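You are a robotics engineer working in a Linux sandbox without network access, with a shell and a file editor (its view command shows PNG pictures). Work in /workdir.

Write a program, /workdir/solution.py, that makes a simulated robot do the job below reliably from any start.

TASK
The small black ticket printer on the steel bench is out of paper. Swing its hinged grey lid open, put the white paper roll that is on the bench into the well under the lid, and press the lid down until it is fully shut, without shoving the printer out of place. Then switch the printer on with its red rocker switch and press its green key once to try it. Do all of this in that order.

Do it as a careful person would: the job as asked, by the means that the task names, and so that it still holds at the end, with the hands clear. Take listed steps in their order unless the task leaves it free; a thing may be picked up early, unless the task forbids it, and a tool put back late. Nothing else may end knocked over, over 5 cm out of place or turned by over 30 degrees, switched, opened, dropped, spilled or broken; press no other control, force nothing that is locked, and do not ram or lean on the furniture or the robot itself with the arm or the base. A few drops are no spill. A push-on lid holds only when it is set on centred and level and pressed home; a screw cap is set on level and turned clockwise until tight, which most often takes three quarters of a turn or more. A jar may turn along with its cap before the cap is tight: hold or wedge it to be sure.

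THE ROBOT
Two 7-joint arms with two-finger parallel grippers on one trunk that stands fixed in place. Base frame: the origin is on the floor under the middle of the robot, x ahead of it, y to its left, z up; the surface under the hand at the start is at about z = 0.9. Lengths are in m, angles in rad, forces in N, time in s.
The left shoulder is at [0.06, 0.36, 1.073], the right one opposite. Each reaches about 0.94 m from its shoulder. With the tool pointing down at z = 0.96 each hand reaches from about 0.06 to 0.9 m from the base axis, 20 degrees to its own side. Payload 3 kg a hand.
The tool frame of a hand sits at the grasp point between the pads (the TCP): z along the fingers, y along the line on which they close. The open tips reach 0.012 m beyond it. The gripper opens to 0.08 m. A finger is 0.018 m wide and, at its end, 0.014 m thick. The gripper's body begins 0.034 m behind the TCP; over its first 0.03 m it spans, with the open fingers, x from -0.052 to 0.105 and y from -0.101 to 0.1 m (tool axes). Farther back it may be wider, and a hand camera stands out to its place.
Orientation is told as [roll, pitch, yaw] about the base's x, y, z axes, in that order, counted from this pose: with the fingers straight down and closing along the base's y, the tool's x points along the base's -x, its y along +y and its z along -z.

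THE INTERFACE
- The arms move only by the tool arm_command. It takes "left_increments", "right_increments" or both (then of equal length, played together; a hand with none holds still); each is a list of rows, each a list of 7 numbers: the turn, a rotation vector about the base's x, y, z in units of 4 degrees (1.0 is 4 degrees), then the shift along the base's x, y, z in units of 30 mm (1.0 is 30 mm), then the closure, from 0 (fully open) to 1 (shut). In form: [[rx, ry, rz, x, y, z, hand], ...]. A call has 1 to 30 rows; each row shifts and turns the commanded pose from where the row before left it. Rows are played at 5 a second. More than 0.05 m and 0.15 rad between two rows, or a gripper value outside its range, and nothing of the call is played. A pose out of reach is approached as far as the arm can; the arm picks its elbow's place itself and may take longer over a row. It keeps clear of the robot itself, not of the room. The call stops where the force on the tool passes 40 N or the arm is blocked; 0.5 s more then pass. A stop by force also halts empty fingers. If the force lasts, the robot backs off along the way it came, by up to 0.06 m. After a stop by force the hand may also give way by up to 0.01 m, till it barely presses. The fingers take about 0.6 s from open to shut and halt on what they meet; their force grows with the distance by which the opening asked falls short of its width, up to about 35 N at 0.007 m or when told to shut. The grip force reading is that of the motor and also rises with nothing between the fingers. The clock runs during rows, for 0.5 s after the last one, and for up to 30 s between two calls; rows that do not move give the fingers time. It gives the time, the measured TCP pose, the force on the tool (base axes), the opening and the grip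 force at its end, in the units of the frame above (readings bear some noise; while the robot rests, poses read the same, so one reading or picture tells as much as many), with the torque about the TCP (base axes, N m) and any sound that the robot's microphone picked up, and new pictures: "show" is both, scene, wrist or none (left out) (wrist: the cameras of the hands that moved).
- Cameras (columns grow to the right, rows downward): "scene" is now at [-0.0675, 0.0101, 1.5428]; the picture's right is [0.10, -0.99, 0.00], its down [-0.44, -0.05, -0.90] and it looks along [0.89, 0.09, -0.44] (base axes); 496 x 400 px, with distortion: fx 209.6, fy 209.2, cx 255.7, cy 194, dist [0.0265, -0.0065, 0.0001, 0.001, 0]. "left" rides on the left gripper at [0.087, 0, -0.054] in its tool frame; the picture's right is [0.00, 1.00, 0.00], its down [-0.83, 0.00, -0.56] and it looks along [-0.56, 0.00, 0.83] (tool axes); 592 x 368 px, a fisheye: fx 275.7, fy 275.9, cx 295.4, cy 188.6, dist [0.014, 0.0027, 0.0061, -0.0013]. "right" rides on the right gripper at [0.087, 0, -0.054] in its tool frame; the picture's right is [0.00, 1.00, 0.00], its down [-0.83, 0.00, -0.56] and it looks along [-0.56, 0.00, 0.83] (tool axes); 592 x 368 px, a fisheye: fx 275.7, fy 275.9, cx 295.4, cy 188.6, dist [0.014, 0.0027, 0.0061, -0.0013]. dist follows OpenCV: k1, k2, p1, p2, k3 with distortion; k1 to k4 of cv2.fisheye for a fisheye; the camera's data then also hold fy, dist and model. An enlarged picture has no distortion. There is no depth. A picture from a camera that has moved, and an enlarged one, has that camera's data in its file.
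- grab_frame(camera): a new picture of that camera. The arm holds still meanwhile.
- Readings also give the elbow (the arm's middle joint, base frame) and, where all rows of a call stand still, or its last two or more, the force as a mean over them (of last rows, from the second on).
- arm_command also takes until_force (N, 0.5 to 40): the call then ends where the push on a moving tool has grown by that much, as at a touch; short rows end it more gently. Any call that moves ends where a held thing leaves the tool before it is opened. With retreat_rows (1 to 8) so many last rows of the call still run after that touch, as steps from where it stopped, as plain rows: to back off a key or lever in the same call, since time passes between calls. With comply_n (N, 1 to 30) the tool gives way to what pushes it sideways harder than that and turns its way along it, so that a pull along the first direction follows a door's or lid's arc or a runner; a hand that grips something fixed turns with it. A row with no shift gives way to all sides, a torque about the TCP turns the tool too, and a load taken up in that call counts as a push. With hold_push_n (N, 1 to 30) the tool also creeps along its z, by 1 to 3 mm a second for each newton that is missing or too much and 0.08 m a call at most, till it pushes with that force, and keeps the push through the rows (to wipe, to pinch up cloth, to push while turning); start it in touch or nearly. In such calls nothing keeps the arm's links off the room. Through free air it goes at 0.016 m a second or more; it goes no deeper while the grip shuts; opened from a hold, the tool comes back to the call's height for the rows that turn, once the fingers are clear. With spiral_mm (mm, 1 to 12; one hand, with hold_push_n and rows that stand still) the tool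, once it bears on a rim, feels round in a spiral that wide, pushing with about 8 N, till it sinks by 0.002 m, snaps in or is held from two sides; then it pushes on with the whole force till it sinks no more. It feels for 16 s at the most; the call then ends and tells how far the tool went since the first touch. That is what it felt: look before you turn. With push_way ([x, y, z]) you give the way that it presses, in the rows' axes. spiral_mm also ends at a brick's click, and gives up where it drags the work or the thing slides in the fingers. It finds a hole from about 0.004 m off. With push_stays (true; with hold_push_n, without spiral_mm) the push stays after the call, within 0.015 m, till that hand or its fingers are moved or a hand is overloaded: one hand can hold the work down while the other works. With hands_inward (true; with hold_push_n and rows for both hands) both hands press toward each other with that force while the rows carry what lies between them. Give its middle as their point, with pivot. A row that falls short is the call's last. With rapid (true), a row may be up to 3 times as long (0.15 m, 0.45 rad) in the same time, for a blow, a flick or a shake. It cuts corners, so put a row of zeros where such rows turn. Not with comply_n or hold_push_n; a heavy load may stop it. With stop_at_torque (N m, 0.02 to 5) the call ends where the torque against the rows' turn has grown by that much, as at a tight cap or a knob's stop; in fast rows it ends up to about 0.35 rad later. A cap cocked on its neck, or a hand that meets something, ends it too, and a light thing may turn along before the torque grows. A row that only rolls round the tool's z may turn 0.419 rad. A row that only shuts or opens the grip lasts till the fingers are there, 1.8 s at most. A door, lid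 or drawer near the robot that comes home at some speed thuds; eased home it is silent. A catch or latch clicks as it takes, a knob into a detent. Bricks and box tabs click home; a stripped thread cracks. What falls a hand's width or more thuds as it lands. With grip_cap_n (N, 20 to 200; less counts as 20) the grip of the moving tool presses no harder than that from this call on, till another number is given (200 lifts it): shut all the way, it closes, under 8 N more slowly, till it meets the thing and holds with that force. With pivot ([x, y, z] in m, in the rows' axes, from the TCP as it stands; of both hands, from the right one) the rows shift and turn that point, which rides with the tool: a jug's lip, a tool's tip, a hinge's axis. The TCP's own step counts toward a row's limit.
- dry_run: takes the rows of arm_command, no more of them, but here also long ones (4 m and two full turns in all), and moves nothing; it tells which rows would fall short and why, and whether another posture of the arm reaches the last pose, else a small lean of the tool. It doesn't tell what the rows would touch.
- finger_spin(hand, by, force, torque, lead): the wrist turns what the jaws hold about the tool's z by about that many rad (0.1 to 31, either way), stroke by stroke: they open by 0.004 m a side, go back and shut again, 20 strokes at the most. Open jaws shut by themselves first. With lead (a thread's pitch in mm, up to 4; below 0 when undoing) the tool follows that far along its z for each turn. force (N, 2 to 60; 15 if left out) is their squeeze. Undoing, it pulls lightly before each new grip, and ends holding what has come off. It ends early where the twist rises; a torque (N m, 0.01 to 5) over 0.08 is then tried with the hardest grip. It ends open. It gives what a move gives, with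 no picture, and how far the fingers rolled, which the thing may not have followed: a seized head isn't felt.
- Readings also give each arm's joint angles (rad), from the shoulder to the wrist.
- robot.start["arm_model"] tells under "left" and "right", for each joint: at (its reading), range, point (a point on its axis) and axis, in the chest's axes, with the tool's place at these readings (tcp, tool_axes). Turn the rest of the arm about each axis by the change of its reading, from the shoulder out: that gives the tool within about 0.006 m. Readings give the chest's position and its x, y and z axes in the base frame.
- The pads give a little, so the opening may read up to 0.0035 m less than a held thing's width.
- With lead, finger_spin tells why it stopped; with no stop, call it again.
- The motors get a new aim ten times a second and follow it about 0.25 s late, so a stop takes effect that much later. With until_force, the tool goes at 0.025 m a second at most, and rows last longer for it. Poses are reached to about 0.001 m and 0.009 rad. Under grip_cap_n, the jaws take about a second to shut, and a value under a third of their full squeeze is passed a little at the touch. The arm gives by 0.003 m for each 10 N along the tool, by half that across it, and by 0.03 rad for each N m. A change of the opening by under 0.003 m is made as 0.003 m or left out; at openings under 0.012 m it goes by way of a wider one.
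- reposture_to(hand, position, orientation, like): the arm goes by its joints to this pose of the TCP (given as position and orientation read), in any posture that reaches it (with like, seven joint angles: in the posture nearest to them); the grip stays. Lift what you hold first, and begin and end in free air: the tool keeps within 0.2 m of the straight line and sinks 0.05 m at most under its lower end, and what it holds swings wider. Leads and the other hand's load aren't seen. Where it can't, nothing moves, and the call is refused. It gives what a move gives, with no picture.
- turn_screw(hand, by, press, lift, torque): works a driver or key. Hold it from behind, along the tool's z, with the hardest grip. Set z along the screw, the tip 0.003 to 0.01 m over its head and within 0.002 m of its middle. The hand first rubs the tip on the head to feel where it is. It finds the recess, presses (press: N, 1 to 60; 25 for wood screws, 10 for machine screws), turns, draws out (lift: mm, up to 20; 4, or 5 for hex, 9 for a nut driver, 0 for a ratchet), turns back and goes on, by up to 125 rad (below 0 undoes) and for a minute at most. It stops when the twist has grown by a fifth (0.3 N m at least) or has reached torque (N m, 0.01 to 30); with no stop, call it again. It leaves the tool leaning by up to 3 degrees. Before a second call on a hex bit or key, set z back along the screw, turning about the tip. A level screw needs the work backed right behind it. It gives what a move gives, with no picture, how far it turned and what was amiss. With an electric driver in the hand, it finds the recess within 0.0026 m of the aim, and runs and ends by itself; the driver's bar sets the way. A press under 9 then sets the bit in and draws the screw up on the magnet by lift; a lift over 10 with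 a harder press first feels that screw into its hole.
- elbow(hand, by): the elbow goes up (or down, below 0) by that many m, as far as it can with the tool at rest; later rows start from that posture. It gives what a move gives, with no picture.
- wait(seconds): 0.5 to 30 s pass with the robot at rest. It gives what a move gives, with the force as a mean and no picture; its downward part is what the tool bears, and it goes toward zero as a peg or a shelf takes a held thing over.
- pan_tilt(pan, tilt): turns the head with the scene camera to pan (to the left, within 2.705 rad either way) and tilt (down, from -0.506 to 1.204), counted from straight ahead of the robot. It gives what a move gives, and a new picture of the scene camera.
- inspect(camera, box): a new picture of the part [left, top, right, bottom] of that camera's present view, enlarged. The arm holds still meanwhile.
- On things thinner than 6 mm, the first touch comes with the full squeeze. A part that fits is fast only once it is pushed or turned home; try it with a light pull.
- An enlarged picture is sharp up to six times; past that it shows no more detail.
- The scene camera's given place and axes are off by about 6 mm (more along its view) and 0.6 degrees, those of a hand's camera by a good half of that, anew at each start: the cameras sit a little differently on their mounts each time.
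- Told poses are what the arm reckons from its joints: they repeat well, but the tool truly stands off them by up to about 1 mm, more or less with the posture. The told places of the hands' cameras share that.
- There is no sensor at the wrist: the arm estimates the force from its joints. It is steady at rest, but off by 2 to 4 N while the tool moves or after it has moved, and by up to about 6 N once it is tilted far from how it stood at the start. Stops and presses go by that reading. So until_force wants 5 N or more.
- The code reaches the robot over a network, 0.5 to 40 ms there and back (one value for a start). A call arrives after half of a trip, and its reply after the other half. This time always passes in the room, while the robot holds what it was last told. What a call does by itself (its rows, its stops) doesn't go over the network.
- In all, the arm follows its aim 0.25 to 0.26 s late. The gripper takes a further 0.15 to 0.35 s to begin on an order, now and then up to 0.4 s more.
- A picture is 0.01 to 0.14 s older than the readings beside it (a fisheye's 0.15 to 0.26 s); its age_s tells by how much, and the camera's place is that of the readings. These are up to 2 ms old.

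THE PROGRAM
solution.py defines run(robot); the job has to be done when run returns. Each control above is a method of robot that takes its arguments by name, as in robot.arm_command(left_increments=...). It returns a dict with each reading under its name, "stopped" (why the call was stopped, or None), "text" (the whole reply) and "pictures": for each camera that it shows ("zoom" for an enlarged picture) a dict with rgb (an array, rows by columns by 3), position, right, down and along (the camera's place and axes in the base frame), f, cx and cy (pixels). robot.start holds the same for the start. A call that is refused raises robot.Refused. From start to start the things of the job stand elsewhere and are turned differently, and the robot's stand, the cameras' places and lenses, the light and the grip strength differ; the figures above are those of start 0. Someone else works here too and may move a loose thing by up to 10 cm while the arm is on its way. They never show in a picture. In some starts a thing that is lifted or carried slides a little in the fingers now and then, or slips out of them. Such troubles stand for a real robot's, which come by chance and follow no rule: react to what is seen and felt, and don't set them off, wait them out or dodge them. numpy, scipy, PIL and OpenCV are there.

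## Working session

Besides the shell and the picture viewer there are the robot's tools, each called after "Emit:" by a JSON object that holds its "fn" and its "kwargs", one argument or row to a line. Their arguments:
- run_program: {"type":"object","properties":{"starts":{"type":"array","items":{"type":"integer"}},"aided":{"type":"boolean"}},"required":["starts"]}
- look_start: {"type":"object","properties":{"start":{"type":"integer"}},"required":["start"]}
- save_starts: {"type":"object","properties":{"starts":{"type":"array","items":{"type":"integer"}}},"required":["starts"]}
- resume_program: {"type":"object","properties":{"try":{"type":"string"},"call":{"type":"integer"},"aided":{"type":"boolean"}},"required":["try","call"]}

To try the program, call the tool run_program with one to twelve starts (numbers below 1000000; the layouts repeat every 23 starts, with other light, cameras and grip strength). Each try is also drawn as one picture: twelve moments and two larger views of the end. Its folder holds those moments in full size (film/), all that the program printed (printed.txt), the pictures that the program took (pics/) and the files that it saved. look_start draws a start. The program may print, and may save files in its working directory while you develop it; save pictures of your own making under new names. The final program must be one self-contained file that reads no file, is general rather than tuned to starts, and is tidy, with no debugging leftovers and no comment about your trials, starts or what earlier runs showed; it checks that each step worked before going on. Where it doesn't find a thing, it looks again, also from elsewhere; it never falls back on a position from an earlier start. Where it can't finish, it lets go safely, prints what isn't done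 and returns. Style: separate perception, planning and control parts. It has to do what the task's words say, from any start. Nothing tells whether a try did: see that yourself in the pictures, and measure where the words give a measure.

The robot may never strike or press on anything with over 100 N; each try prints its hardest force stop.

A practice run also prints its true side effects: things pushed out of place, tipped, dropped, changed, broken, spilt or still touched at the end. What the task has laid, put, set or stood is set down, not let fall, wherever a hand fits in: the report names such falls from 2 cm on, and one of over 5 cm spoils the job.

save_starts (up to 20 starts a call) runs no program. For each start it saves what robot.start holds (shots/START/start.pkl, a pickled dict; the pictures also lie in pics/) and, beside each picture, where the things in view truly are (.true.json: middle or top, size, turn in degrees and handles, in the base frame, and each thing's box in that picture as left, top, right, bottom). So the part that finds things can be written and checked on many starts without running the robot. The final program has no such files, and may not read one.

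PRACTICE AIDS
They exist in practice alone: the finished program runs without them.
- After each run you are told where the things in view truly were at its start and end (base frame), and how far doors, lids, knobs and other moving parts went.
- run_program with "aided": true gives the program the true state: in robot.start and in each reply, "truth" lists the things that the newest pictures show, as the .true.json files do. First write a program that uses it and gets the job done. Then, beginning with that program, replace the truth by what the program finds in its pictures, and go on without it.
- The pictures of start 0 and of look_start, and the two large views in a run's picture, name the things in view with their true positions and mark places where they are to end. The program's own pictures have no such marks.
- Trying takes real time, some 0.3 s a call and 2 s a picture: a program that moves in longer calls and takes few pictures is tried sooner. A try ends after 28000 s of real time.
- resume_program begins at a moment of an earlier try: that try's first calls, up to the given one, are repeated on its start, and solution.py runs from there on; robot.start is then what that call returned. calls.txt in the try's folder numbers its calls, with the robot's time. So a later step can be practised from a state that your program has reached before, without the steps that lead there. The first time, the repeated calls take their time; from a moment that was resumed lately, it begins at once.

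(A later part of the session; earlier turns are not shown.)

```bash
cd /workdir && wc -l src/*.py && cat src/a_head.py && cat src/d_plan.py
```

```text
  124 src/a_head.py
  186 src/b_see.py
  170 src/c_roll.py
  353 src/d_plan.py
  104 src/e_arms.py
  317 src/f_job.py
 1254 total
"""Load the paper roll into the ticket printer, switch the printer on and print one ticket.

Lengths are in m, angles in rad. The jaws are always kept level, so a pose of a hand is the
five numbers (x, y, z, pitch, yaw); at a negative pitch the fingers point away from the hand's
camera and the camera comes down.
"""

import copy
import itertools
from dataclasses import dataclass, replace

import cv2
import numpy as np
from scipy import ndimage, optimize
from scipy.spatial.transform import Rotation

# ======================================================================================
# Geometry and dimensions
# ======================================================================================

DEG = np.pi / 180
UP = np.array([0.0, 0.0, 1.0])
TOOL_DOWN = np.diag([-1.0, 1.0, -1.0])


def unit(vectors):
    return vectors / np.maximum(np.linalg.norm(vectors, axis=-1, keepdims=True), 1e-9)


def wrap(angle, period=2 * np.pi):
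    return (angle + period / 2) % period - period / 2


def about_y(angle):
    return Rotation.from_rotvec(np.multiply.outer(angle, [0.0, 1.0, 0.0])).as_matrix()


def about_z(angle):
    return Rotation.from_rotvec(np.multiply.outer(angle, UP)).as_matrix()


def tool_axes(poses):
    """The tool's axes, as columns, for one pose or a row of poses."""
    return about_z(poses[..., 4]) @ about_y(poses[..., 3]) @ TOOL_DOWN


def lattice(*values):
    """Every combination of the given values, one to a row."""
    return np.stack(np.meshgrid(*values, indexing="ij"), -1).reshape(-1, len(values))


BENCH_Z = 0.9
ROLL_RADIUS = 0.027
ROLL_LENGTH = 0.06

# The printer's frame lies on the bench under its middle: x from the keys to the hinge, z up.
PRINTER_BODY = lattice((-0.098, 0.100), (-0.06, 0.06), (0.0, 0.074))
WELL_FLOOR = np.array([0.038, 0.0, 0.011])
WELL_HALF_WIDTH = 0.052
HINGE = np.array([0.100, 0.0, 0.075])
ROCKER = lattice((-0.073, -0.053), (0.0275, 0.0425), (0.070, 0.077))
KEY = lattice((-0.072, -0.054), (-0.0415, -0.0185), (0.070, 0.0775))
DISPLAY = lattice((-0.096, -0.092), (-0.028, 0.028), (0.048, 0.060))
TICKET = lattice((-0.14, -0.105), (-0.026, 0.026), (0.001,))

# The lid's frame lies on the hinge and turns with the lid.
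LID = lattice((-0.118, -0.001), (-0.0585, 0.0585), (0.0005, 0.0065))
TAB = lattice((-0.127, -0.111), (-0.022, 0.022), (0.005, 0.021))
TAB_WIDTH = 0.044
LID_FULLY_OPEN = 100 * DEG

# The gripper, in its tool frame.
JAWS_OPEN = 0.08
PAD_SEAM = np.array([[0.009, 0.0094, 0.012], [0.009, 0.0094, -0.0039], [-0.009, 0.0094, -0.0039]])
FINGERTIP = lattice((-0.009, 0.009), (0.0, 0.014), (-0.006, 0.011))
FINGER_ROOT = lattice((-0.011, 0.011), (0.004, 0.026), (-0.026,))


def on_finger(points, opening, side):
    """Points given from a finger's pad outward, in the tool frame."""
    return (points + [0.0, opening / 2, 0.0]) * [1.0, side, 1.0]


@dataclass(frozen=True)
class Printer:
    x: float
    y: float
    yaw: float
    lid: float = 0.0

    def at(self, points):
        """From the printer's frame to the base frame."""
        return np.asarray(points) @ about_z(self.yaw).T + [self.x, self.y, BENCH_Z]

    def local(self, points):
        return (points - [self.x, self.y, BENCH_Z]) @ about_z(self.yaw)

    def on_lid(self, points, angle):
        """From the frame of the lid, opened by an angle, to the base frame."""
        return self.at(HINGE + np.asarray(points) @ about_y(angle).T)


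@dataclass(frozen=True)
class Roll:
    x: float
    y: float
    heading: float = 0.0
    lying: bool = False
    floor: float = BENCH_Z

    @property
    def centre(self):
        return np.array([self.x, self.y, self.floor + (ROLL_RADIUS if self.lying else ROLL_LENGTH / 2)])

    def rims(self, count=24):
        """Points round both ends."""
        turn = np.linspace(0, 2 * np.pi, count, endpoint=False)
        ring = ROLL_RADIUS * np.stack([np.cos(turn), np.sin(turn), 0 * turn], -1)
        points = np.vstack([ring - UP * ROLL_LENGTH / 2, ring + UP * ROLL_LENGTH / 2])
        if self.lying:
            points = points @ (about_z(self.heading) @ about_y(np.pi / 2)).T
        return points + self.centre


# ======================================================================================
# Planning
# ======================================================================================

SIDE = {"left": 1, "right": -1}
UPPER_ARM, FOREARM, FOREARM_SKEW = 0.3266, 0.3928, 12.1 * DEG
WRIST_LENGTH, WRIST_OFFSET = 0.207, 0.088
EASY_STRETCH, FULL_STRETCH = 0.69, 0.713
WALL_FIXTURES = 0.075
STAND_OFF = 0.05
END_GRIP_OFFSET = 0.02
WORST_GRASP = 12.0
PRESS_OPENING = 0.024
TAB_PITCH = -28 * DEG
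LID_STAYS_UP = 80 * DEG

PALM = lattice((-0.026, 0.026), (-0.101, 0.101), (-0.095, -0.035))
GRIPPER_BODY = np.vstack([
    lattice((-0.024, 0.024), np.linspace(-0.1, 0.1, 11), (-0.036,)),
    lattice((-0.03, 0.03), np.linspace(-0.1, 0.1, 7), (-0.06, -0.085)),
    lattice((-0.052,), (-0.02, 0.02), (-0.036, -0.07)),
    lattice((0.07, 0.101), (-0.022, 0.022), (-0.047, -0.09)),
])
# Spheres: (z in the tool frame, radius), and (back from the wrist, toward the side plate, radius).
NECK_SPHERES = np.array([[-0.13, 0.05], [-0.19, 0.048], [-0.24, 0.048]])
FOREARM_SPHERES = np.array([[0.0, 0.0, 0.052], [0.0, 0.07, 0.052], [0.07, 0.085, 0.04], [0.13, 0.075, 0.04],
                            [0.18, 0.04, 0.048], [0.23, 0.0, 0.056], [0.3, 0.0, 0.056]])


def shoulder(hand):
    return np.array([0.06, 0.36 * SIDE[hand], 1.073])


def home(hand):
    return np.array([0.45, 0.34 * SIDE[hand], 1.28, 0.0, 0.0])


def across(vectors, axes):
    """The direction of the part of each vector that is square to its axis."""
    return unit(vectors - (vectors * axes).sum(-1, keepdims=True) * axes)


def shifted(poses, shift=(0.0, 0.0, 0.0), back=0.0):
    """Poses moved by a shift and drawn back along the fingers."""
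    points = poses[..., :3] + shift - back * tool_axes(poses)[..., 2]
    return np.concatenate([points, poses[..., 3:]], -1)


def holding_at(point, offset, pitch, yaw):
    """The pose that brings a point of the tool frame to a point of the base frame."""
    return np.array([*(point - tool_axes(np.array([0, 0, 0, pitch, yaw])) @ offset), pitch, yaw])


def stretch(hand, poses):
    """The least distance from shoulder to wrist at which the arm takes these poses."""
    fingers = tool_axes(poses)[..., 2]
    line = poses[..., :3] - WRIST_LENGTH * fingers - shoulder(hand)
    along = (line * fingers).sum(-1)
    return np.hypot(along, np.linalg.norm(line - along[..., None] * fingers, axis=-1) - WRIST_OFFSET)


def least_tilt(hand, pose_at, pitch, limit=EASY_STRETCH):
    """Tilt the fingers forward from a pitch till pose_at(pitch) is in reach."""
    while pitch > -55 * DEG and stretch(hand, pose_at(pitch)) > limit:
        pitch -= DEG
    return pitch


def arm_shape(hand, poses):
    """With the elbow up: the middles of the forearm's spheres, and the wrist's roll, bend and twist."""
    axes = tool_axes(poses)
    fingers = axes[..., 2]
    flange = poses[..., :3] - WRIST_LENGTH * fingers
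    forearm = unit(flange - shoulder(hand) - 0.2 * UP)
    for _ in range(3):
        outward = across(forearm, fingers)
        wrist = flange - WRIST_OFFSET * outward
        line = wrist - shoulder(hand)
        length = np.linalg.norm(line, axis=-1, keepdims=True)
        along = (UPPER_ARM**2 - FOREARM**2 + length**2) / (2 * length)
        raised = across(UP, unit(line))
        bone = unit(line - along * unit(line) - np.sqrt(np.maximum(UPPER_ARM**2 - along**2, 1e-6)) * raised)
        inside = across(-raised, bone)
        forearm = np.cos(FOREARM_SKEW) * bone + np.sin(FOREARM_SKEW) * inside
    plate = SIDE[hand] * unit(np.cross(fingers, forearm))
    spheres = wrist[:, None] - FOREARM_SPHERES[:, :1] * forearm[:, None] + FOREARM_SPHERES[:, 1:2] * plate[:, None]
    roll = np.arccos(np.clip((across(fingers, forearm) * across(inside, forearm)).sum(-1), -1, 1))
    bend = np.arccos(np.clip((fingers * forearm).sum(-1), -1, 1))
    twist = np.arctan2((outward * axes[..., 1]).sum(-1), (outward * -axes[..., 0]).sum(-1))
    turned = poses[..., 4] - np.arctan2(line[..., 1], line[..., 0])
    return spheres, roll, bend, turned + wrap(-twist - turned)


def box_distance(points, corners):
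    excess = np.maximum(corners.min(0) - points, points - corners.max(0))
    return np.linalg.norm(np.maximum(excess, 0), axis=-1) + np.minimum(excess.max(-1), 0)


def shortfall(value, wanted, span=None):
    """0 down to the wanted value, then rising; 1 at a span below it."""
    return np.maximum((wanted - value) / (span or wanted), 0) ** 2


@dataclass(frozen=True)
class Room:
    """What the arms have to keep clear of. Risks are 0 when well clear and 1 at a touch."""

    bench: Bench
    printer: Printer
    loose_roll: Roll = None

    def printer_distance(self, points):
        local = self.printer.local(points)
        well = np.maximum(np.abs(local[..., :2] - WELL_FLOOR[:2]).max(-1) - WELL_HALF_WIDTH, WELL_FLOOR[2] - local[..., 2])
        body = np.maximum(box_distance(local, PRINTER_BODY), -well)
        keys = box_distance(local, np.vstack([KEY, ROCKER])) - 0.003
        lid = box_distance((local - HINGE) @ about_y(self.printer.lid), np.vstack([LID, TAB]) * [1, 1, 0.7])
        return np.minimum.reduce([body, keys, lid])

    def gaps(self, points, radii):
        """For each row of spheres, the least gap to each obstacle, with the gap that is wanted."""
        cells = (points - [axis[0] for axis in GRID]) / CELL
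        clutter = ndimage.map_coordinates(self.bench.clutter, np.moveaxis(cells, -1, 0), order=1, cval=1.0)
        gaps = [(clutter, 0.03), (self.printer_distance(points), 0.016),
                (self.bench.back + 0.005 - points[..., 0], 0.02), (points[..., 2] - BENCH_Z, 0.012)]
        if self.loose_roll:
            gaps.append((np.linalg.norm(points - self.loose_roll.centre, axis=-1) - 0.04, 0.02))
        return [((gap - radii).min(-1), wanted) for gap, wanted in gaps]

    def collision_risk(self, hand, poses, opening=JAWS_OPEN, load=None):
        """`load` is the middle of a held roll, in the tool frame."""
        axes = tool_axes(poses)
        fingers = [on_finger(np.vstack([FINGERTIP, FINGER_ROOT]), opening, side) for side in (-1, 1)]
        held = np.zeros((0, 3)) if load is None else [load]
        tool = np.vstack([GRIPPER_BODY, *fingers, held, np.outer(NECK_SPHERES[:, 0], UP)])
        points = np.hstack([poses[:, None, :3] + tool @ axes.transpose(0, 2, 1), arm_shape(hand, poses)[0]])
        radii = np.concatenate([[0.038] * len(held), NECK_SPHERES[:, 1], FOREARM_SPHERES[:, 2]])
        gaps = self.gaps(points, np.pad(radii, (points.shape[1] - len(radii), 0)))
        corners = np.vstack([self.printer.at(PRINTER_BODY), self.printer.on_lid(LID, self.printer.lid)])
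        poking = box_distance((corners - poses[:, None, :3]) @ axes, PALM).min(-1)
        gaps[1] = np.minimum(gaps[1][0], poking), gaps[1][1]
        fixtures = self.bench.back - points[:, :len(GRIPPER_BODY), 0].max(1)
        return sum(shortfall(*gap) for gap in gaps) + 0.15 * shortfall(fixtures, WALL_FIXTURES, 0.05)

    def risk(self, hand, poses, opening=JAWS_OPEN, load=None):
        return self.collision_risk(hand, poses, opening, load) + awkwardness(hand, poses)


def awkwardness(hand, poses):
    """0 for an easy arm, 1 at about the limit of its reach or of a joint."""
    _, roll, bend, twist = arm_shape(hand, poses)
    reach = stretch(hand, poses)
    return (0.08 * shortfall(-reach, -0.66, 0.05) + shortfall(-reach, -0.703, 0.014) + shortfall(reach, 0.3, 0.05)
            + shortfall(-roll, -100 * DEG, 40 * DEG) + shortfall(bend, 25 * DEG, 20 * DEG) + shortfall(-bend, -160 * DEG, 30 * DEG)
            + shortfall(-np.abs(twist * SIDE[hand] + 45 * DEG), -145 * DEG, 15 * DEG))


def sample_path(poses, step, turn_step):
    """Poses along straight legs between the given ones, without the first."""
    legs = []
    for start, end in zip(poses, poses[1:]):
        change = end - start
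        count = np.ceil(max(np.linalg.norm(change[:3]) / step, np.linalg.norm(change[3:]) / turn_step, 1e-6))
        legs.append(start + np.outer(np.arange(1, count + 1) / count, change))
    return np.vstack(legs)


def plan_transit(room, hand, start, goal, opening=JAWS_OPEN, load=None):
    """The poses to pass through: straight, or over points that are raised and drawn in.
    A load is kept low where that is possible."""
    def via(pose, height, inward):
        toward = unit((shoulder(hand) - pose[:3]) * [1, 1, 0])
        return shifted(pose, inward * toward + UP * max(BENCH_Z + height - pose[2], 0))

    def cost(route):
        poses = sample_path([start, *route], 0.02, 0.1)
        height = 0.0 if load is None else 0.2 * (poses[:, 2] - BENCH_Z).sum()
        return room.risk(hand, poses, opening, load).sum() + 0.01 * len(poses) + height

    routes = [[goal]]
    for height, first, second in itertools.product((0.075, 0.11, 0.16, 0.22, 0.3), (0.0, 0.1), (0.0, 0.1)):
        out, back = via(start, height, first), via(goal, height, second)
        routes += [[out, goal], [back, goal], [out, back, goal],
                   [out, np.concatenate([out[:3], back[3:]]), back, goal],
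                   [out, np.concatenate([back[:3], out[3:]]), back, goal]]
    return min(routes, key=cost)


@dataclass(frozen=True)
class Grasp:
    """A way to take the roll. `use` says what it is good for: "load" it into the well, "lay" it
    down ready for that, or only "shift" it to a better place."""

    hand: str
    pose: np.ndarray
    offset: np.ndarray
    width: float
    opening: float
    use: str

    @property
    def outlook(self):
        """The pose from which the hand's camera sees the roll well."""
        return shifted(self.pose, UP * (0.07 if self.pose[3] < -20 * DEG else 0.03), STAND_OFF + 0.01)


def grasp_kinds(roll, main):
    """Kinds of grasp: (cost, use, pitch, yaws, the TCP's rise over the roll's middle, how far it
    stays short of it, width). `main` is true for the hand that loads the printer."""
    if not roll.lying:
        yaws, width = np.arange(0, 360, 5) * DEG, 2 * ROLL_RADIUS
        for (pitch, rise, cost), short in itertools.product(((-41, 0.015, 0.0), (-41, 0.022, 0.3), (-47, 0.022, 0.3), (57, 0.018, 0.4)), (0.003, 0.008)):
            yield cost + 30 * short, "lay", pitch * DEG, yaws, rise, short, width
        for pitch, rise, short in itertools.product((-8, -18, -26, -33, -40, -47, 20, 35, 48, 58), (0.024, 0.03), (0.0, 0.008, 0.014, 0.018, 0.022, 0.026)):
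            overhang = max(short - 0.012 * abs(np.sin(pitch * DEG)) - 0.004, 0.0)
            yield 0.9 + 15 * (rise - 0.024) + 5 * short + (overhang / 0.013) ** 2, "shift", pitch * DEG, yaws, rise, short, width
        return
    ends = roll.heading + np.array([90, 270]) * DEG
    for pitch in np.array([-8, -20, -32, -42, 10, 25, 40, 52]) * DEG:
        use, cost = ("load", 0.0) if main else ("lay", 1.2)
        tilt = abs(pitch + 8 * DEG) / 2
        yield cost + tilt, use, pitch, ends, END_GRIP_OFFSET * np.cos(pitch), END_GRIP_OFFSET * abs(np.sin(pitch)), ROLL_LENGTH
        for short in (0.0, 0.025):
            yield 1.4 + tilt + 20 * short, "lay", pitch, ends + 90 * DEG, 0.007, short, 2 * ROLL_RADIUS


def plan_grasps(room, roll, main_hand, hands=SIDE, count=4):
    """The best grasps of the roll as (cost, grasp), best first."""
    kinds = [(*kind, hand) for hand in hands for kind in grasp_kinds(roll, hand == main_hand)]
    found = []
    for cost, use, pitch, yaws, rise, short, width, hand in sorted(kinds, key=lambda kind: kind[0]):
        if len(found) == count and cost > found[-1][0]:
            break
        yaws = wrap(yaws + SIDE[hand] * 60 * DEG) - SIDE[hand] * 60 * DEG
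        ahead = -np.sign(pitch) * np.column_stack([np.cos(yaws), np.sin(yaws), 0 * yaws])
        poses = np.column_stack([roll.centre + rise * UP - short * ahead, np.full(len(yaws), pitch), yaws])
        poses = poses[stretch(hand, poses) <= FULL_STRETCH]
        if not len(poses):
            continue
        options = []
        for opening, narrow in ((JAWS_OPEN, 0.0), (width + 0.012, 0.15)):
            risk = room.risk(hand, poses, opening) + 0.5 * room.risk(hand, shifted(poses, back=STAND_OFF), opening)
            costs = cost + narrow + 3 * risk + 0.1 * np.abs(poses[:, 4]) + 0.3 * (hand != main_hand)
            pose = poses[np.argmin(costs)]
            options.append((costs.min(), Grasp(hand, pose, (roll.centre - pose[:3]) @ tool_axes(pose), width, opening, use)))
        found = sorted(found + [min(options, key=lambda pair: pair[0])], key=lambda pair: pair[0])[:count]
    return found


def plan_shift(room, grasp, roll):
    """Where to put the roll down, as it is, a little nearer to the open part of the bench."""
    turn = np.arange(0, 360, 15) * DEG
    goals = roll.centre[:2] + 0.1 * np.column_stack([np.cos(turn), np.sin(turn)])
    if roll.floor > BENCH_Z:
        goals = ready_places(room)
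    shifts = np.column_stack([goals - roll.centre[:2], np.full(len(goals), BENCH_Z - roll.floor)])
    poses = grasp.pose + np.pad(shifts, ((0, 0), (0, 2)))
    cost = np.linalg.norm(goals - room.printer.at([-0.2, 0.12, 0.0])[:2], axis=1)
    for share in (0.5, 1.0):
        cost += room.risk(grasp.hand, grasp.pose + share * (poses - grasp.pose) + [0, 0, 0.015, 0, 0], grasp.opening, grasp.offset)
    best = np.argmin(cost)
    return poses[best], Roll(*goals[best], roll.heading, roll.lying)


def ready_places(room):
    return lattice(np.arange(0.42, 0.66, 0.02), np.arange(max(room.bench.right + 0.15, -0.3), min(room.bench.left - 0.15, 0.3), 0.02))


def plan_lay(room, grasp, roll, main_hand):
    """Where and how to lay the roll down with its axis along the printer's hinge."""
    pitch, yaw = grasp.pose[3], room.printer.yaw
    if not roll.lying:
        pitch -= np.sign(pitch) * 90 * DEG
    if grasp.width == ROLL_LENGTH:
        pitch = -8 * DEG
    else:
        yaw += SIDE[grasp.hand] * np.sign(pitch) * 90 * DEG
    places = ready_places(room)
    centres = np.column_stack([places, np.full(len(places), BENCH_Z + ROLL_RADIUS)])
    poses = np.array([holding_at(centre, grasp.offset, pitch, yaw) for centre in centres])
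    retakes = np.array([holding_at(centre, END_GRIP_OFFSET * UP, -8 * DEG, room.printer.yaw) for centre in centres])
    cost = room.risk(grasp.hand, poses) + room.risk(main_hand, retakes)
    cost += sum(shortfall(*gap) for gap in room.gaps(centres[:, None] + 0.05 * UP, 0.06))
    cost += 0.3 * np.linalg.norm(centres - room.printer.at([-0.2, 0.12, 0.0]), axis=1) + 0.1 * np.linalg.norm(centres - roll.centre, axis=1)
    best = np.argmin(cost)
    return poses[best], Roll(*places[best], room.printer.yaw + 90 * DEG, True)


def facing(printer, point, pitch):
    """The pose at a point with the jaws along the printer's hinge."""
    return np.array([*point, pitch, printer.yaw])


def main_hand_for(printer):
    return min(SIDE, key=lambda hand: stretch(hand, facing(printer, printer.at(HINGE), 0.0)))


def in_reach(hand, pose_at, pitch):
    return pose_at(least_tilt(hand, pose_at, pitch))


def printer_outlook(hand, printer):
    return in_reach(hand, lambda pitch: facing(printer, printer.at([-0.012, 0.0, 0.235]), pitch), -10 * DEG)


def display_outlook(printer):
    return facing(printer, printer.at([-0.1, 0.0, 0.14]), -15 * DEG)


def plan_load(hand, printer, offset):
    """Poses that bring the roll in from the side, clear of the keys: beside the well, over it,
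    just above its floor, and on it."""
    places = ([-0.04, 0.125 * -SIDE[hand], 0.08], [0.0, 0.0, 0.083], [0.0, 0.0, 0.018], [0.0, 0.0, 0.0])
    middles = printer.at(WELL_FLOOR + UP * ROLL_RADIUS + places)
    return [in_reach(hand, lambda pitch: holding_at(middle, offset, pitch, printer.yaw), -8 * DEG) for middle in middles]


def plan_swing(hand, printer, first, last):
    """Poses that hold the lid's tab by its sides from one angle to another. The hand tilts with
    the lid as far as its reach allows; from there on the tab turns between the pads."""
    def pinch(angle, pitch):
        turned = angle - (pitch - TAB_PITCH)
        return shifted(facing(printer, printer.on_lid([-0.119 - 0.0046 * turned, 0.0, 0.015], angle), pitch), back=0.005)

    upright = least_tilt(hand, lambda pitch: pinch(LID_STAYS_UP, pitch), -12 * DEG)
    angles = np.linspace(first, last, int(abs(last - first) / (2.5 * DEG)) + 2)
    return [pinch(angle, min(TAB_PITCH + angle, upright)) for angle in angles]


def plan_push_back(printer):
    """Poses in which the shut fingers push the raised lid's underside until it is fully open."""
    angles = np.linspace(LID_STAYS_UP - 17 * DEG, LID_FULLY_OPEN - 4 * DEG, 9)
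    return [facing(printer, printer.on_lid([-0.1, 0.0, -0.012], angle), -35 * DEG) for angle in angles]


def plan_draw_forward(hand, printer):
    """Poses in which the fingers, astride the tab, reach over the open lid's edge and draw it
    forward to where the tab can be pinched."""
    def hook(radius, angle):
        point = printer.on_lid([-radius, 0.0, 0.022], angle)
        return in_reach(hand, lambda pitch: facing(printer, point, pitch), -45 * DEG + (LID_FULLY_OPEN - angle) / 2)

    angles = np.linspace(LID_FULLY_OPEN, LID_STAYS_UP - 4 * DEG, 5)
    return [hook(0.155, LID_STAYS_UP - 10 * DEG), hook(0.145, LID_FULLY_OPEN), *(hook(0.124, angle) for angle in angles)]


def plan_press(hand, printer, point, pitch):
    """The pose that puts a fingertip on a point of the printer, with the other finger outside it.
    On the printer's middle line both fingers press."""
    tip = np.array([0.0, -np.sign(point[1]) * (PRESS_OPENING / 2 + 0.007), FINGERTIP[:, 2].max()])
    return in_reach(hand, lambda pitch: holding_at(printer.at(point), tip, pitch, printer.yaw), pitch)
```

```bash
cd /workdir && cat src/e_arms.py && cat dev/z_dev.py && cat dev/log.sh dev/build.sh
```

```text
# ======================================================================================
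# Control
# ======================================================================================

QUICK, SLOW, CREEP = 0.04, 0.015, 0.005  # the length of a row
ROW_SHIFT, ROW_TURN, CALL_ROWS = 0.03, 4 * DEG, 30


class Trouble(Exception):
    """A step of the job can't be done."""


class Arms:
    """Moves the hands through poses, works their jaws and takes pictures."""

    def __init__(self, robot):
        self.robot = robot
        self.reading = robot.start
        self.pose = {hand: np.zeros(5) for hand in SIDE}
        self.axes = {}
        self.opening = {hand: self.width(hand) for hand in SIDE}
        self.mount = {}
        for hand in SIDE:
            self.resync(hand)
            self.mount[hand] = calibrate_mount(robot.start["pictures"][hand], *self.measured(hand), self.width(hand))

    def measured(self, hand):
        turn = Rotation.from_euler("xyz", self.reading[f"{hand}_orientation"])
        return np.array(self.reading[f"{hand}_position"]), turn.as_matrix() @ TOOL_DOWN

    def width(self, hand):
        return self.reading[f"{hand}_gripper_width"]

    def holds(self, hand, width):
        return -0.009 < self.width(hand) - width < 0.005

    def heard_click(self):
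        return "click" in self.reading["text"]

    def resync(self, hand):
        """Take the pose where the hand is as the one that further rows start from."""
        point, self.axes[hand] = self.measured(hand)
        turn = self.axes[hand] @ TOOL_DOWN
        yaw = self.pose[hand][4] + wrap(np.arctan2(-turn[0, 1], turn[1, 1]) - self.pose[hand][4])
        self.pose[hand] = np.array([*point, np.arctan2(-turn[2, 0], turn[2, 2]), yaw])

    def increments(self, hand, poses):
        axes = np.concatenate([[self.axes[hand]], tool_axes(poses)])
        turns = Rotation.from_matrix(axes[1:] @ axes[:-1].transpose(0, 2, 1)).as_rotvec()
        shifts = np.diff(np.vstack([self.pose[hand], poses])[:, :3], axis=0)
        closure = np.full(len(poses), np.clip(1 - self.opening[hand] / JAWS_OPEN, 0, 1))
        return {f"{hand}_increments": np.column_stack([turns / ROW_TURN, shifts / ROW_SHIFT, closure]).tolist()}

    def can_follow(self, hand, poses):
        path = sample_path([self.pose[hand], *poses], 0.04, 0.14)
        path = path[np.linspace(0, len(path) - 1, min(len(path), CALL_ROWS)).round().astype(int)]
        return "every row is in reach" in self.robot.dry_run(**self.increments(hand, path))["text"]

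    def move(self, hand, *poses, step=QUICK, touch=None):
        """Go through some poses. False if a touch, a lost load or the arm's reach ended it early."""
        path = sample_path([self.pose[hand], *poses, poses[-1]], step, min(6 * step, 0.13))
        guard = {} if touch is None else {"until_force": touch}
        for part in np.array_split(path, -(-len(path) // CALL_ROWS)):
            self.reading = self.robot.arm_command(**self.increments(hand, part), **guard)
            self.pose[hand], self.axes[hand] = part[-1], tool_axes(part[-1])
            if self.reading["stopped"] or "out of reach" in self.reading["text"]:
                self.resync(hand)
                return False
        return True

    def correct_drift(self, hand):
        if np.linalg.norm(self.measured(hand)[0] - self.pose[hand][:3]) > 0.002:
            self.resync(hand)

    def reposture(self, hand, pose):
        """Go to a pose by the joints, to the posture that is most like the one at the start."""
        self.reading = self.robot.reposture_to(hand=hand, position=pose[:3].tolist(), orientation=[0.0, *pose[3:].tolist()],
                                               like=list(self.robot.start[f"{hand}_joint angles"]))
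        self.pose[hand] = pose
        self.resync(hand)

    def raise_elbow(self, hand):
        self.reading = self.robot.elbow(hand=hand, by=0.05)

    def grip(self, hand, opening, force=200):
        if abs(opening - self.opening[hand]) > 0.001:
            self.opening[hand] = opening
            self.reading = self.robot.arm_command(**self.increments(hand, self.pose[hand][None]), grip_cap_n=force)
            self.axes[hand] = tool_axes(self.pose[hand])

    def view(self, camera, picture):
        if camera not in SIDE:
            return View(picture)
        view = View(picture, self.mount[camera])
        view.ignore_fingers(*self.measured(camera), self.width(camera))
        return view

    def look(self, camera):
        return self.view(camera, self.robot.grab_frame(camera=camera)["pictures"][camera])

    def first_views(self):
        return [self.view(camera, picture) for camera, picture in self.robot.start["pictures"].items()]




# ---- development log ----
import time as _time, pickle as _pickle, functools as _ft, traceback as _tb
_SHORT={'ticket paper roll':'roll','ticket printer':'prn','printer lid':'lid','measuring jug':'jug','printer power switch':'sw','green print key':'key'}
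_seen={}
def _truth(r):
    out=[]
    for t in r.get('truth',[]) or []:
        n=_SHORT.get(t['name'])
        if not n: continue
        v=t['now'] if 'now' in t else (t['centre'],t.get('yaw'),t.get('tilt'))
        if _seen.get(n)!=v: out.append('%s=%s'%(n,v))
        _seen[n]=v
    return ' TRUE '+' '.join(out) if out else ''
def _swivel(h,r):
    ax=Rotation.from_euler('xyz',r[h+'_orientation']).as_matrix()@TOOL_DOWN
    e=np.array(r[h+'_elbow'])-shoulder(h); fl=np.array(r[h+'_position'])-.207*ax[:,2]-shoulder(h)
    w=fl-.088*across(unit(fl-e),ax[:,2]); n=unit(w); up=across(UP,n)
    return np.degrees(np.arctan2(e@np.cross(up,n)*SIDE[h],e@up))
class _Proxy:
    def __init__(s,r): s.r=r; s.start=r.start; s.Refused=r.Refused; s.n=0
    def __getattr__(s,name):
        f=getattr(s.r,name)
        def g(**k):
            r=f(**k); s.n+=1
            if name=='dry_run':
                if 'every row is in reach' not in r['text']: print('  #%d dry'%s.n,r['text'][:500].replace('\n',' '))
                return r
            if 't' not in r or 'right_position' not in r:
                print('  #%d %s %s%s'%(s.n,name,k.get('camera',''),_truth(r))); return r
            h=k.get('hand') or ('left' if 'left_increments' in k else 'right')
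            note=' '.join(l for l in r['text'].split('\n') if 'out of reach' in l or 'heard' in l.lower())
            print('  #%d %s %s%s t%.0f p%s o%s F%s w%.4f sw%.0f q%s %s %s%s'%(s.n,name[:3],h[0],len(k.get(h+'_increments',[])),r['t'],r[h+'_position'],np.degrees(r[h+'_orientation']).round().astype(int).tolist(),
                  np.round(r[h+'_force']).astype(int).tolist(),r[h+'_gripper_width'],_swivel(h,r),np.round(r[h+'_joint angles'],1).tolist()[3:],(r['stopped'] or '')[:110],note[:120],_truth(r)))
            return r
        return g
def _fmt(v):
    if isinstance(v,Printer): return 'Printer(%.4f %.4f yaw %.1f lid %.0f)'%(v.x,v.y,v.yaw/DEG,v.lid/DEG)
    if isinstance(v,Roll): return 'Roll(%.4f %.4f %s floor %.3f)'%(v.x,v.y,'lying %.0f'%(v.heading/DEG%180) if v.lying else 'standing',v.floor)
    if isinstance(v,Grasp): return 'Grasp(%s %s %s %.0f %.0f open %.3f)'%(v.hand,v.use,v.pose[:3].round(3).tolist(),v.pose[3]/DEG,v.pose[4]/DEG,v.opening)
    if isinstance(v,Bench): return 'Bench(%.2f %.2f %.2f)'%(v.back,v.right,v.left)
    if isinstance(v,(tuple,list)): return '['+', '.join(map(_fmt,v[:1 if isinstance(v,list) else 2]))+']'
    if isinstance(v,(float,np.floating)): return '%.4f'%v
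    return str(v)[:40]
def _trace(name,extra=None):
    f=globals()[name]
    def g(*a,**k):
        r=f(*a,**k); print('>',name,_fmt(r),extra(r,*a) if extra and r else ''); return r
    globals()[name]=g
_trace('find_printer',lambda r,v:'support %.2f'%printer_support(v,r,.003)); _trace('find_roll',lambda r,v,*a:'score %.2f'%roll_score(v,r))
for _n in('map_bench','plan_grasps','lit_share','outline_shows'): _trace(_n)
def _method(name):
    f=getattr(Job,name)
    def g(self,*a,**k):
        print('==',name,*map(_fmt,a)); r=f(self,*a,**k)
        if r is not None and not isinstance(r,View): print('== end',name,_fmt(r))
        return r
    setattr(Job,name,g)
for _n in 'survey ready_roll open_lid load_roll shut_lid switch_on print_ticket withdraw take_roll move_roll put_in_well search_roll search_printer press swing_lid set_down'.split(): _method(_n)
_look=Arms.look
def _look2(self,camera):
    v=_look(self,camera); n=self.robot.n
    if camera in SIDE: _pickle.dump(dict(mount=self.mount[camera],measured=self.measured(camera),width=self.width(camera),truth=dict(_seen)),open('look_%03d.pkl'%n,'wb'))
    return v
Arms.look=_look2
_run=run
def run(robot):
    print(_truth(robot.start))
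    try: _run(_Proxy(robot))
    except Exception: print(_tb.format_exc())
cut -c1-330 /workdir/runs/$1/printed.txt | sed 's/stopped in row/ST/; s/the force on the tool changed by as much as was asked; the commanded pose now.\{0,3\}/touch/; s/ (\(left\|right\) hand)//; s/, /,/g' | if [ "$2" = all ]; then cat; else grep -v "^  #.*[0-9]\]  $\|grab_frame [a-z]*$\|^== end"; fi
cd /workdir; cat src/[a-y]_*.py > dev/sol.py
if [ "$1" = dev ]; then cat dev/sol.py dev/z_dev.py > solution.py; fi
if [ "$1" = final ]; then cp dev/sol.py solution.py; fi
```

```bash
cd /workdir && cat src/f_job.py
```

```text
TRIES = 3
ROLL_TRIES = 12
TOUCH = 7
TAB_GRIP = 20
LID_OPEN, LID_SHUT = 86 * DEG, 7 * DEG
ON_LID, ON_ROCKER, ON_KEY = np.array([[0.008, 0.0, 0.0825], [-0.055, 0.035, 0.078], [-0.063, -0.03, 0.0785]])
SURVEY_POSES = (("right", [0.55, -0.1, 1.24, 10 * DEG, 0.0]), ("left", [0.6, 0.12, 1.25, 0.0, 0.0]),
                ("right", [0.72, -0.15, 1.22, -10 * DEG, 20 * DEG]), ("left", [0.5, 0.25, 1.25, 30 * DEG, -20 * DEG]))


class Job:
    """The steps of the job. Each checks its own result and raises Trouble if it can't be had."""

    def __init__(self, robot):
        self.arms = Arms(robot)
        self.printer = self.roll = self.bench = self.hand = None
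        self.carrier = None

    # Getting about

    def room(self, with_roll=True):
        loose = self.roll if with_roll and self.roll and self.roll.floor == BENCH_Z else None
        return Room(self.bench, self.printer, loose)

    def travel(self, hand, goal, load=None):
        """Take a hand to a pose, round whatever is in the way. False if it lost its load."""
        arms = self.arms
        for other in SIDE:
            if other != hand and arms.pose[other][2] < BENCH_Z + 0.3:
                self.travel(other, home(other))
        for _ in range(2):
            route = [goal]
            if self.bench:
                route = plan_transit(self.room(load is None), hand, arms.pose[hand], goal, arms.width(hand), load)
            if arms.can_follow(hand, route) and arms.move(hand, *route):
                arms.correct_drift(hand)
                return True
            if load is not None and arms.width(hand) < ROLL_RADIUS:
                return False
            arms.move(hand, shifted(arms.pose[hand], UP * max(BENCH_Z + 0.2 - arms.pose[hand][2], 0), back=0.04), step=SLOW)
            arms.reposture(hand, np.array([*home(hand)[:3], *goal[3:]]))
        raise Trouble(f"the {hand} hand can't get to where it is needed")

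    # Finding things

    def outlooks(self):
        """Fresh views of the bench, from where the cameras are and then from other places."""
        yield [self.arms.look(camera) for camera in ("scene", *SIDE)]
        for hand, pose in SURVEY_POSES:
            self.arms.grip(hand, JAWS_OPEN)
            self.travel(hand, np.array(pose))
            views = [self.arms.look(hand)]
            self.travel(hand, home(hand))
            yield views + [self.arms.look("scene")]

    def search_printer(self):
        for views in self.outlooks():
            if printer := find_printer(views):
                return printer
        raise Trouble("the printer is not to be seen")

    def inspect_printer(self):
        """Look at the printer from close by, and bring its place and its lid's angle up to date."""
        for _ in range(TRIES):
            self.arms.grip(self.hand, JAWS_OPEN)
            self.travel(self.hand, printer_outlook(self.hand, self.printer))
            view = self.arms.look(self.hand)
            expected, self.printer = self.printer, find_printer([view]) or self.search_printer()
            if np.hypot(self.printer.x - expected.x, self.printer.y - expected.y) < 0.015:
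                return view
        raise Trouble("the printer's place is not clear")

    def search_roll(self):
        if self.printer.lid > LID_OPEN and (roll := find_roll_in_well(self.inspect_printer(), self.printer)):
            return roll
        places, seen = bench_places(self.printer, self.bench), []
        for views in self.outlooks():
            seen += views
            if roll := find_roll(views, places, least=0.85):
                return roll
        if roll := find_roll(seen, places):
            return roll
        raise Trouble("the roll is not to be seen")

    def look_at_roll(self, hand):
        """Bring the roll's place up to date. True if it is where it was thought to be."""
        expected, view = self.roll, self.arms.look(hand)
        if expected.floor > BENCH_Z:
            self.roll = find_roll_in_well(view, self.printer)
        else:
            places = bench_places(self.printer, self.bench)
            self.roll = find_roll([view], places[np.linalg.norm(places - expected.centre[:2], axis=1) < 0.13])
        return bool(self.roll) and self.roll.lying == expected.lying and np.linalg.norm(self.roll.centre - expected.centre) < 0.015

    def survey(self):
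        views = self.arms.first_views()
        self.printer = find_printer(views) or self.search_printer()
        self.hand = main_hand_for(self.printer)
        for hand in SIDE:
            if hand != self.hand:
                self.travel(hand, home(hand))
                views.append(self.arms.look(hand))
        self.roll = find_roll(views, bench_places(self.printer), least=0.8)
        self.bench = map_bench(views, self.printer, self.roll)

    # Handling the roll

    def choose_grasp(self, hands=SIDE):
        self.roll = self.roll or self.search_roll()
        options = plan_grasps(self.room(False), self.roll, self.hand, hands)
        if not options or options[0][0] > WORST_GRASP:
            raise Trouble("the roll is out of reach")
        return options[0][1]

    def take_roll(self, grasp):
        """Close in on the roll, looking again on the way. Gives the grasp that holds it, or None."""
        arms, hand = self.arms, grasp.hand
        arms.grip(hand, JAWS_OPEN)
        self.travel(hand, grasp.outlook)
        if not self.look_at_roll(hand):
            return None
        grasp = self.choose_grasp([hand])
        if grasp.use == "load" and self.printer.lid < LID_OPEN:
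            return None
        arms.grip(hand, grasp.opening)
        self.travel(hand, shifted(grasp.pose, back=STAND_OFF))
        if stretch(hand, grasp.pose) > 0.66:
            arms.raise_elbow(hand)
        if not outline_shows(arms.look(hand), self.roll):
            return None
        arms.move(hand, grasp.pose, step=CREEP, touch=TOUCH)
        if np.linalg.norm(arms.pose[hand][:3] - grasp.pose[:3]) < 0.008:
            arms.grip(hand, 0.0)
            if arms.holds(hand, grasp.width):
                self.carrier = hand
                return replace(grasp, pose=arms.pose[hand])
        self.let_go(hand, grasp.opening)
        return None

    def let_go(self, hand, opening=JAWS_OPEN):
        self.arms.grip(hand, opening)
        self.carrier = None
        self.arms.move(hand, shifted(self.arms.pose[hand], UP * 0.025, STAND_OFF), step=SLOW)

    def carry(self, grasp, *poses):
        """Lift the roll and take it through some poses. False if it slipped out."""
        arms, hand = self.arms, grasp.hand
        lift = 0.03 if self.roll.floor == BENCH_Z else 0.085
        return (arms.move(hand, shifted(grasp.pose, UP * lift), step=SLOW) and self.travel(hand, poses[0], grasp.offset)
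                and (len(poses) == 1 or arms.move(hand, *poses[1:], step=SLOW)) and arms.holds(hand, grasp.width))

    def set_down(self, hand, pose):
        """Lower the roll till it bears on something. True if that is at about the expected pose."""
        self.arms.move(hand, shifted(pose, -0.008 * UP), step=CREEP * 0.8, touch=6)
        return self.arms.pose[hand][2] - pose[2] < 0.02

    def move_roll(self, grasp):
        """Put the held roll down in a better place on the bench."""
        arms, hand, room = self.arms, grasp.hand, self.room(False)
        if grasp.use == "shift":
            pose, placed = plan_shift(room, grasp, self.roll)
        else:
            pose, placed = plan_lay(room, grasp, self.roll, self.hand)
        if grasp.use == "shift" and self.roll.floor == BENCH_Z:
            arrived = arms.move(hand, shifted(grasp.pose, 0.006 * UP), shifted(pose, 0.006 * UP), step=SLOW)
        else:
            arrived = self.carry(grasp, shifted(pose, 0.022 * UP))
        self.roll = replace(placed, x=arms.pose[hand][0], y=arms.pose[hand][1])
        if arrived:
            self.set_down(hand, pose)
            self.roll = placed
        self.let_go(hand)
        self.look_at_roll(hand)

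    def put_in_well(self, grasp):
        *way, seat = plan_load(grasp.hand, self.printer, grasp.offset)
        if self.carry(grasp, *way):
            self.set_down(grasp.hand, seat)
        self.let_go(grasp.hand, grasp.width + 0.006)
        self.roll = None

    def roll_is_seated(self):
        roll = self.roll
        return roll.floor > BENCH_Z and roll.lying and abs(wrap(roll.heading - self.printer.yaw - 90 * DEG, np.pi)) < 20 * DEG

    def ready_roll(self):
        """Get the roll to lie where the main hand can take it by its ends."""
        for _ in range(ROLL_TRIES):
            grasp = self.choose_grasp()
            if grasp.use == "load":
                return
            if grasp := self.take_roll(grasp):
                self.move_roll(grasp)
        raise Trouble("the roll can't be laid ready")

    def load_roll(self):
        for _ in range(ROLL_TRIES):
            self.roll = self.roll or self.search_roll()
            if self.roll_is_seated():
                return
            if grasp := self.take_roll(self.choose_grasp()):
                (self.put_in_well if grasp.use == "load" else self.move_roll)(grasp)
        raise Trouble("the roll can't be got into the well")

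    # Working the printer

    def swing_lid(self, swing):
        """Pinch the tab at the first pose, lead it through the others and let go."""
        arms, hand = self.arms, self.hand
        if arms.move(hand, swing[0], step=CREEP, touch=TOUCH + 2):
            arms.grip(hand, 0.0, TAB_GRIP)
            if arms.holds(hand, TAB_WIDTH):
                arms.move(hand, *swing[1:], step=SLOW)
        arms.grip(hand, TAB_WIDTH + 0.022)
        arms.move(hand, shifted(arms.pose[hand], 0.01 * UP, back=0.03), step=SLOW)

    def open_lid(self):
        arms, hand = self.arms, self.hand
        self.inspect_printer()
        for _ in range(TRIES):
            if self.printer.lid < 60 * DEG:
                swing = plan_swing(hand, self.printer, 0.0, LID_STAYS_UP)
                arms.grip(hand, TAB_WIDTH + 0.022)
                self.travel(hand, shifted(swing[0], back=0.035))
                self.swing_lid(swing)
                self.printer = replace(self.printer, lid=LID_STAYS_UP)
            push = plan_push_back(self.printer)
            self.travel(hand, shifted(push[0], back=0.03))
            arms.grip(hand, 0.0)
            arms.move(hand, *push, step=CREEP, touch=TOUCH + 2)
            arms.move(hand, shifted(arms.pose[hand], back=0.04), step=SLOW)
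            self.inspect_printer()
            if self.printer.lid > LID_OPEN:
                return
        raise Trouble("the lid doesn't open")

    def press(self, point, pitch, depth, force):
        """Press on a point of the printer. Gives how far over it the fingers ended, and whether it clicked."""
        arms, hand = self.arms, self.hand
        pose = plan_press(hand, self.printer, point, pitch)
        arms.grip(hand, PRESS_OPENING)
        self.travel(hand, shifted(pose, 0.02 * UP))
        arms.move(hand, shifted(pose, -depth * UP), step=CREEP * 0.8, touch=force)
        tcp, axes = arms.measured(hand)
        result = (tcp + FINGERTIP @ axes.T)[:, 2].min() - BENCH_Z - point[2], arms.heard_click()
        arms.move(hand, shifted(pose, 0.025 * UP), step=SLOW)
        return result

    def shut_lid(self):
        arms, hand = self.arms, self.hand
        for attempt in range(TRIES):
            if self.printer.lid > 45 * DEG:
                above, *draw = plan_draw_forward(hand, self.printer)
                arms.grip(hand, TAB_WIDTH + 0.024)
                self.travel(hand, above)
                arms.move(hand, *draw, step=CREEP * 2)
                self.swing_lid(plan_swing(hand, self.printer, LID_STAYS_UP, 2 * DEG))
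                self.inspect_printer()
            if self.printer.lid < 45 * DEG:
                height, _ = self.press(ON_LID, -15 * DEG, 0.005, 14 + 6 * attempt)
                self.inspect_printer()
                if height < 0.003 and self.printer.lid < LID_SHUT:
                    return
        raise Trouble("the lid doesn't shut")

    def look_at_front(self, patch):
        self.travel(self.hand, display_outlook(self.printer))
        return lit_share(self.arms.look(self.hand), self.printer.at(patch))

    def switch_on(self):
        for attempt in range(TRIES):
            self.press(ON_ROCKER, 10 * DEG, 0.003 + 0.002 * attempt, 11 + 3 * attempt)
            if self.look_at_front(DISPLAY) > 0.05:
                return
            self.inspect_printer()
        raise Trouble("the display stays dark")

    def print_ticket(self):
        for attempt in range(TRIES):
            _, clicked = self.press(ON_KEY, 0.0, 0.008 + 0.002 * attempt, 15 + 3 * attempt)
            self.travel(self.hand, display_outlook(self.printer))
            self.arms.robot.wait(seconds=1.5)
            if self.look_at_front(TICKET) > 0.2:
                return
            if clicked:
                raise Trouble("the key was pressed, but no ticket came out")
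            self.inspect_printer()
        raise Trouble("the key doesn't go down")

    def withdraw(self):
        """Put down what is held, and take the hands away."""
        arms = self.arms
        if hand := self.carrier:
            arms.move(hand, shifted(arms.pose[hand], UP * (BENCH_Z + 0.015 - arms.pose[hand][2])), step=CREEP, touch=TOUCH)
            self.let_go(hand)
        for hand in SIDE:
            if arms.pose[hand][2] < BENCH_Z + 0.3:
                self.travel(hand, home(hand))


def run(robot):
    job = Job(robot)
    steps = [("find the things", job.survey), ("lay the roll ready", job.ready_roll), ("open the lid", job.open_lid),
             ("put the roll into the well", job.load_roll), ("shut the lid", job.shut_lid),
             ("switch the printer on", job.switch_on), ("print a ticket", job.print_ticket)]
    try:
        while steps:
            steps[0][1]()
            steps.pop(0)
    except (Trouble, robot.Refused) as trouble:
        print(f"Stopped, as {trouble}. Not done: {', '.join(name for name, _ in steps)}.")
    try:
        job.withdraw()
    except (Trouble, robot.Refused) as trouble:
        print(f"Not done: take the hands away ({trouble}).")
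    if not steps:
        print("The roll is loaded, the printer is on, and it has printed a ticket.")
```

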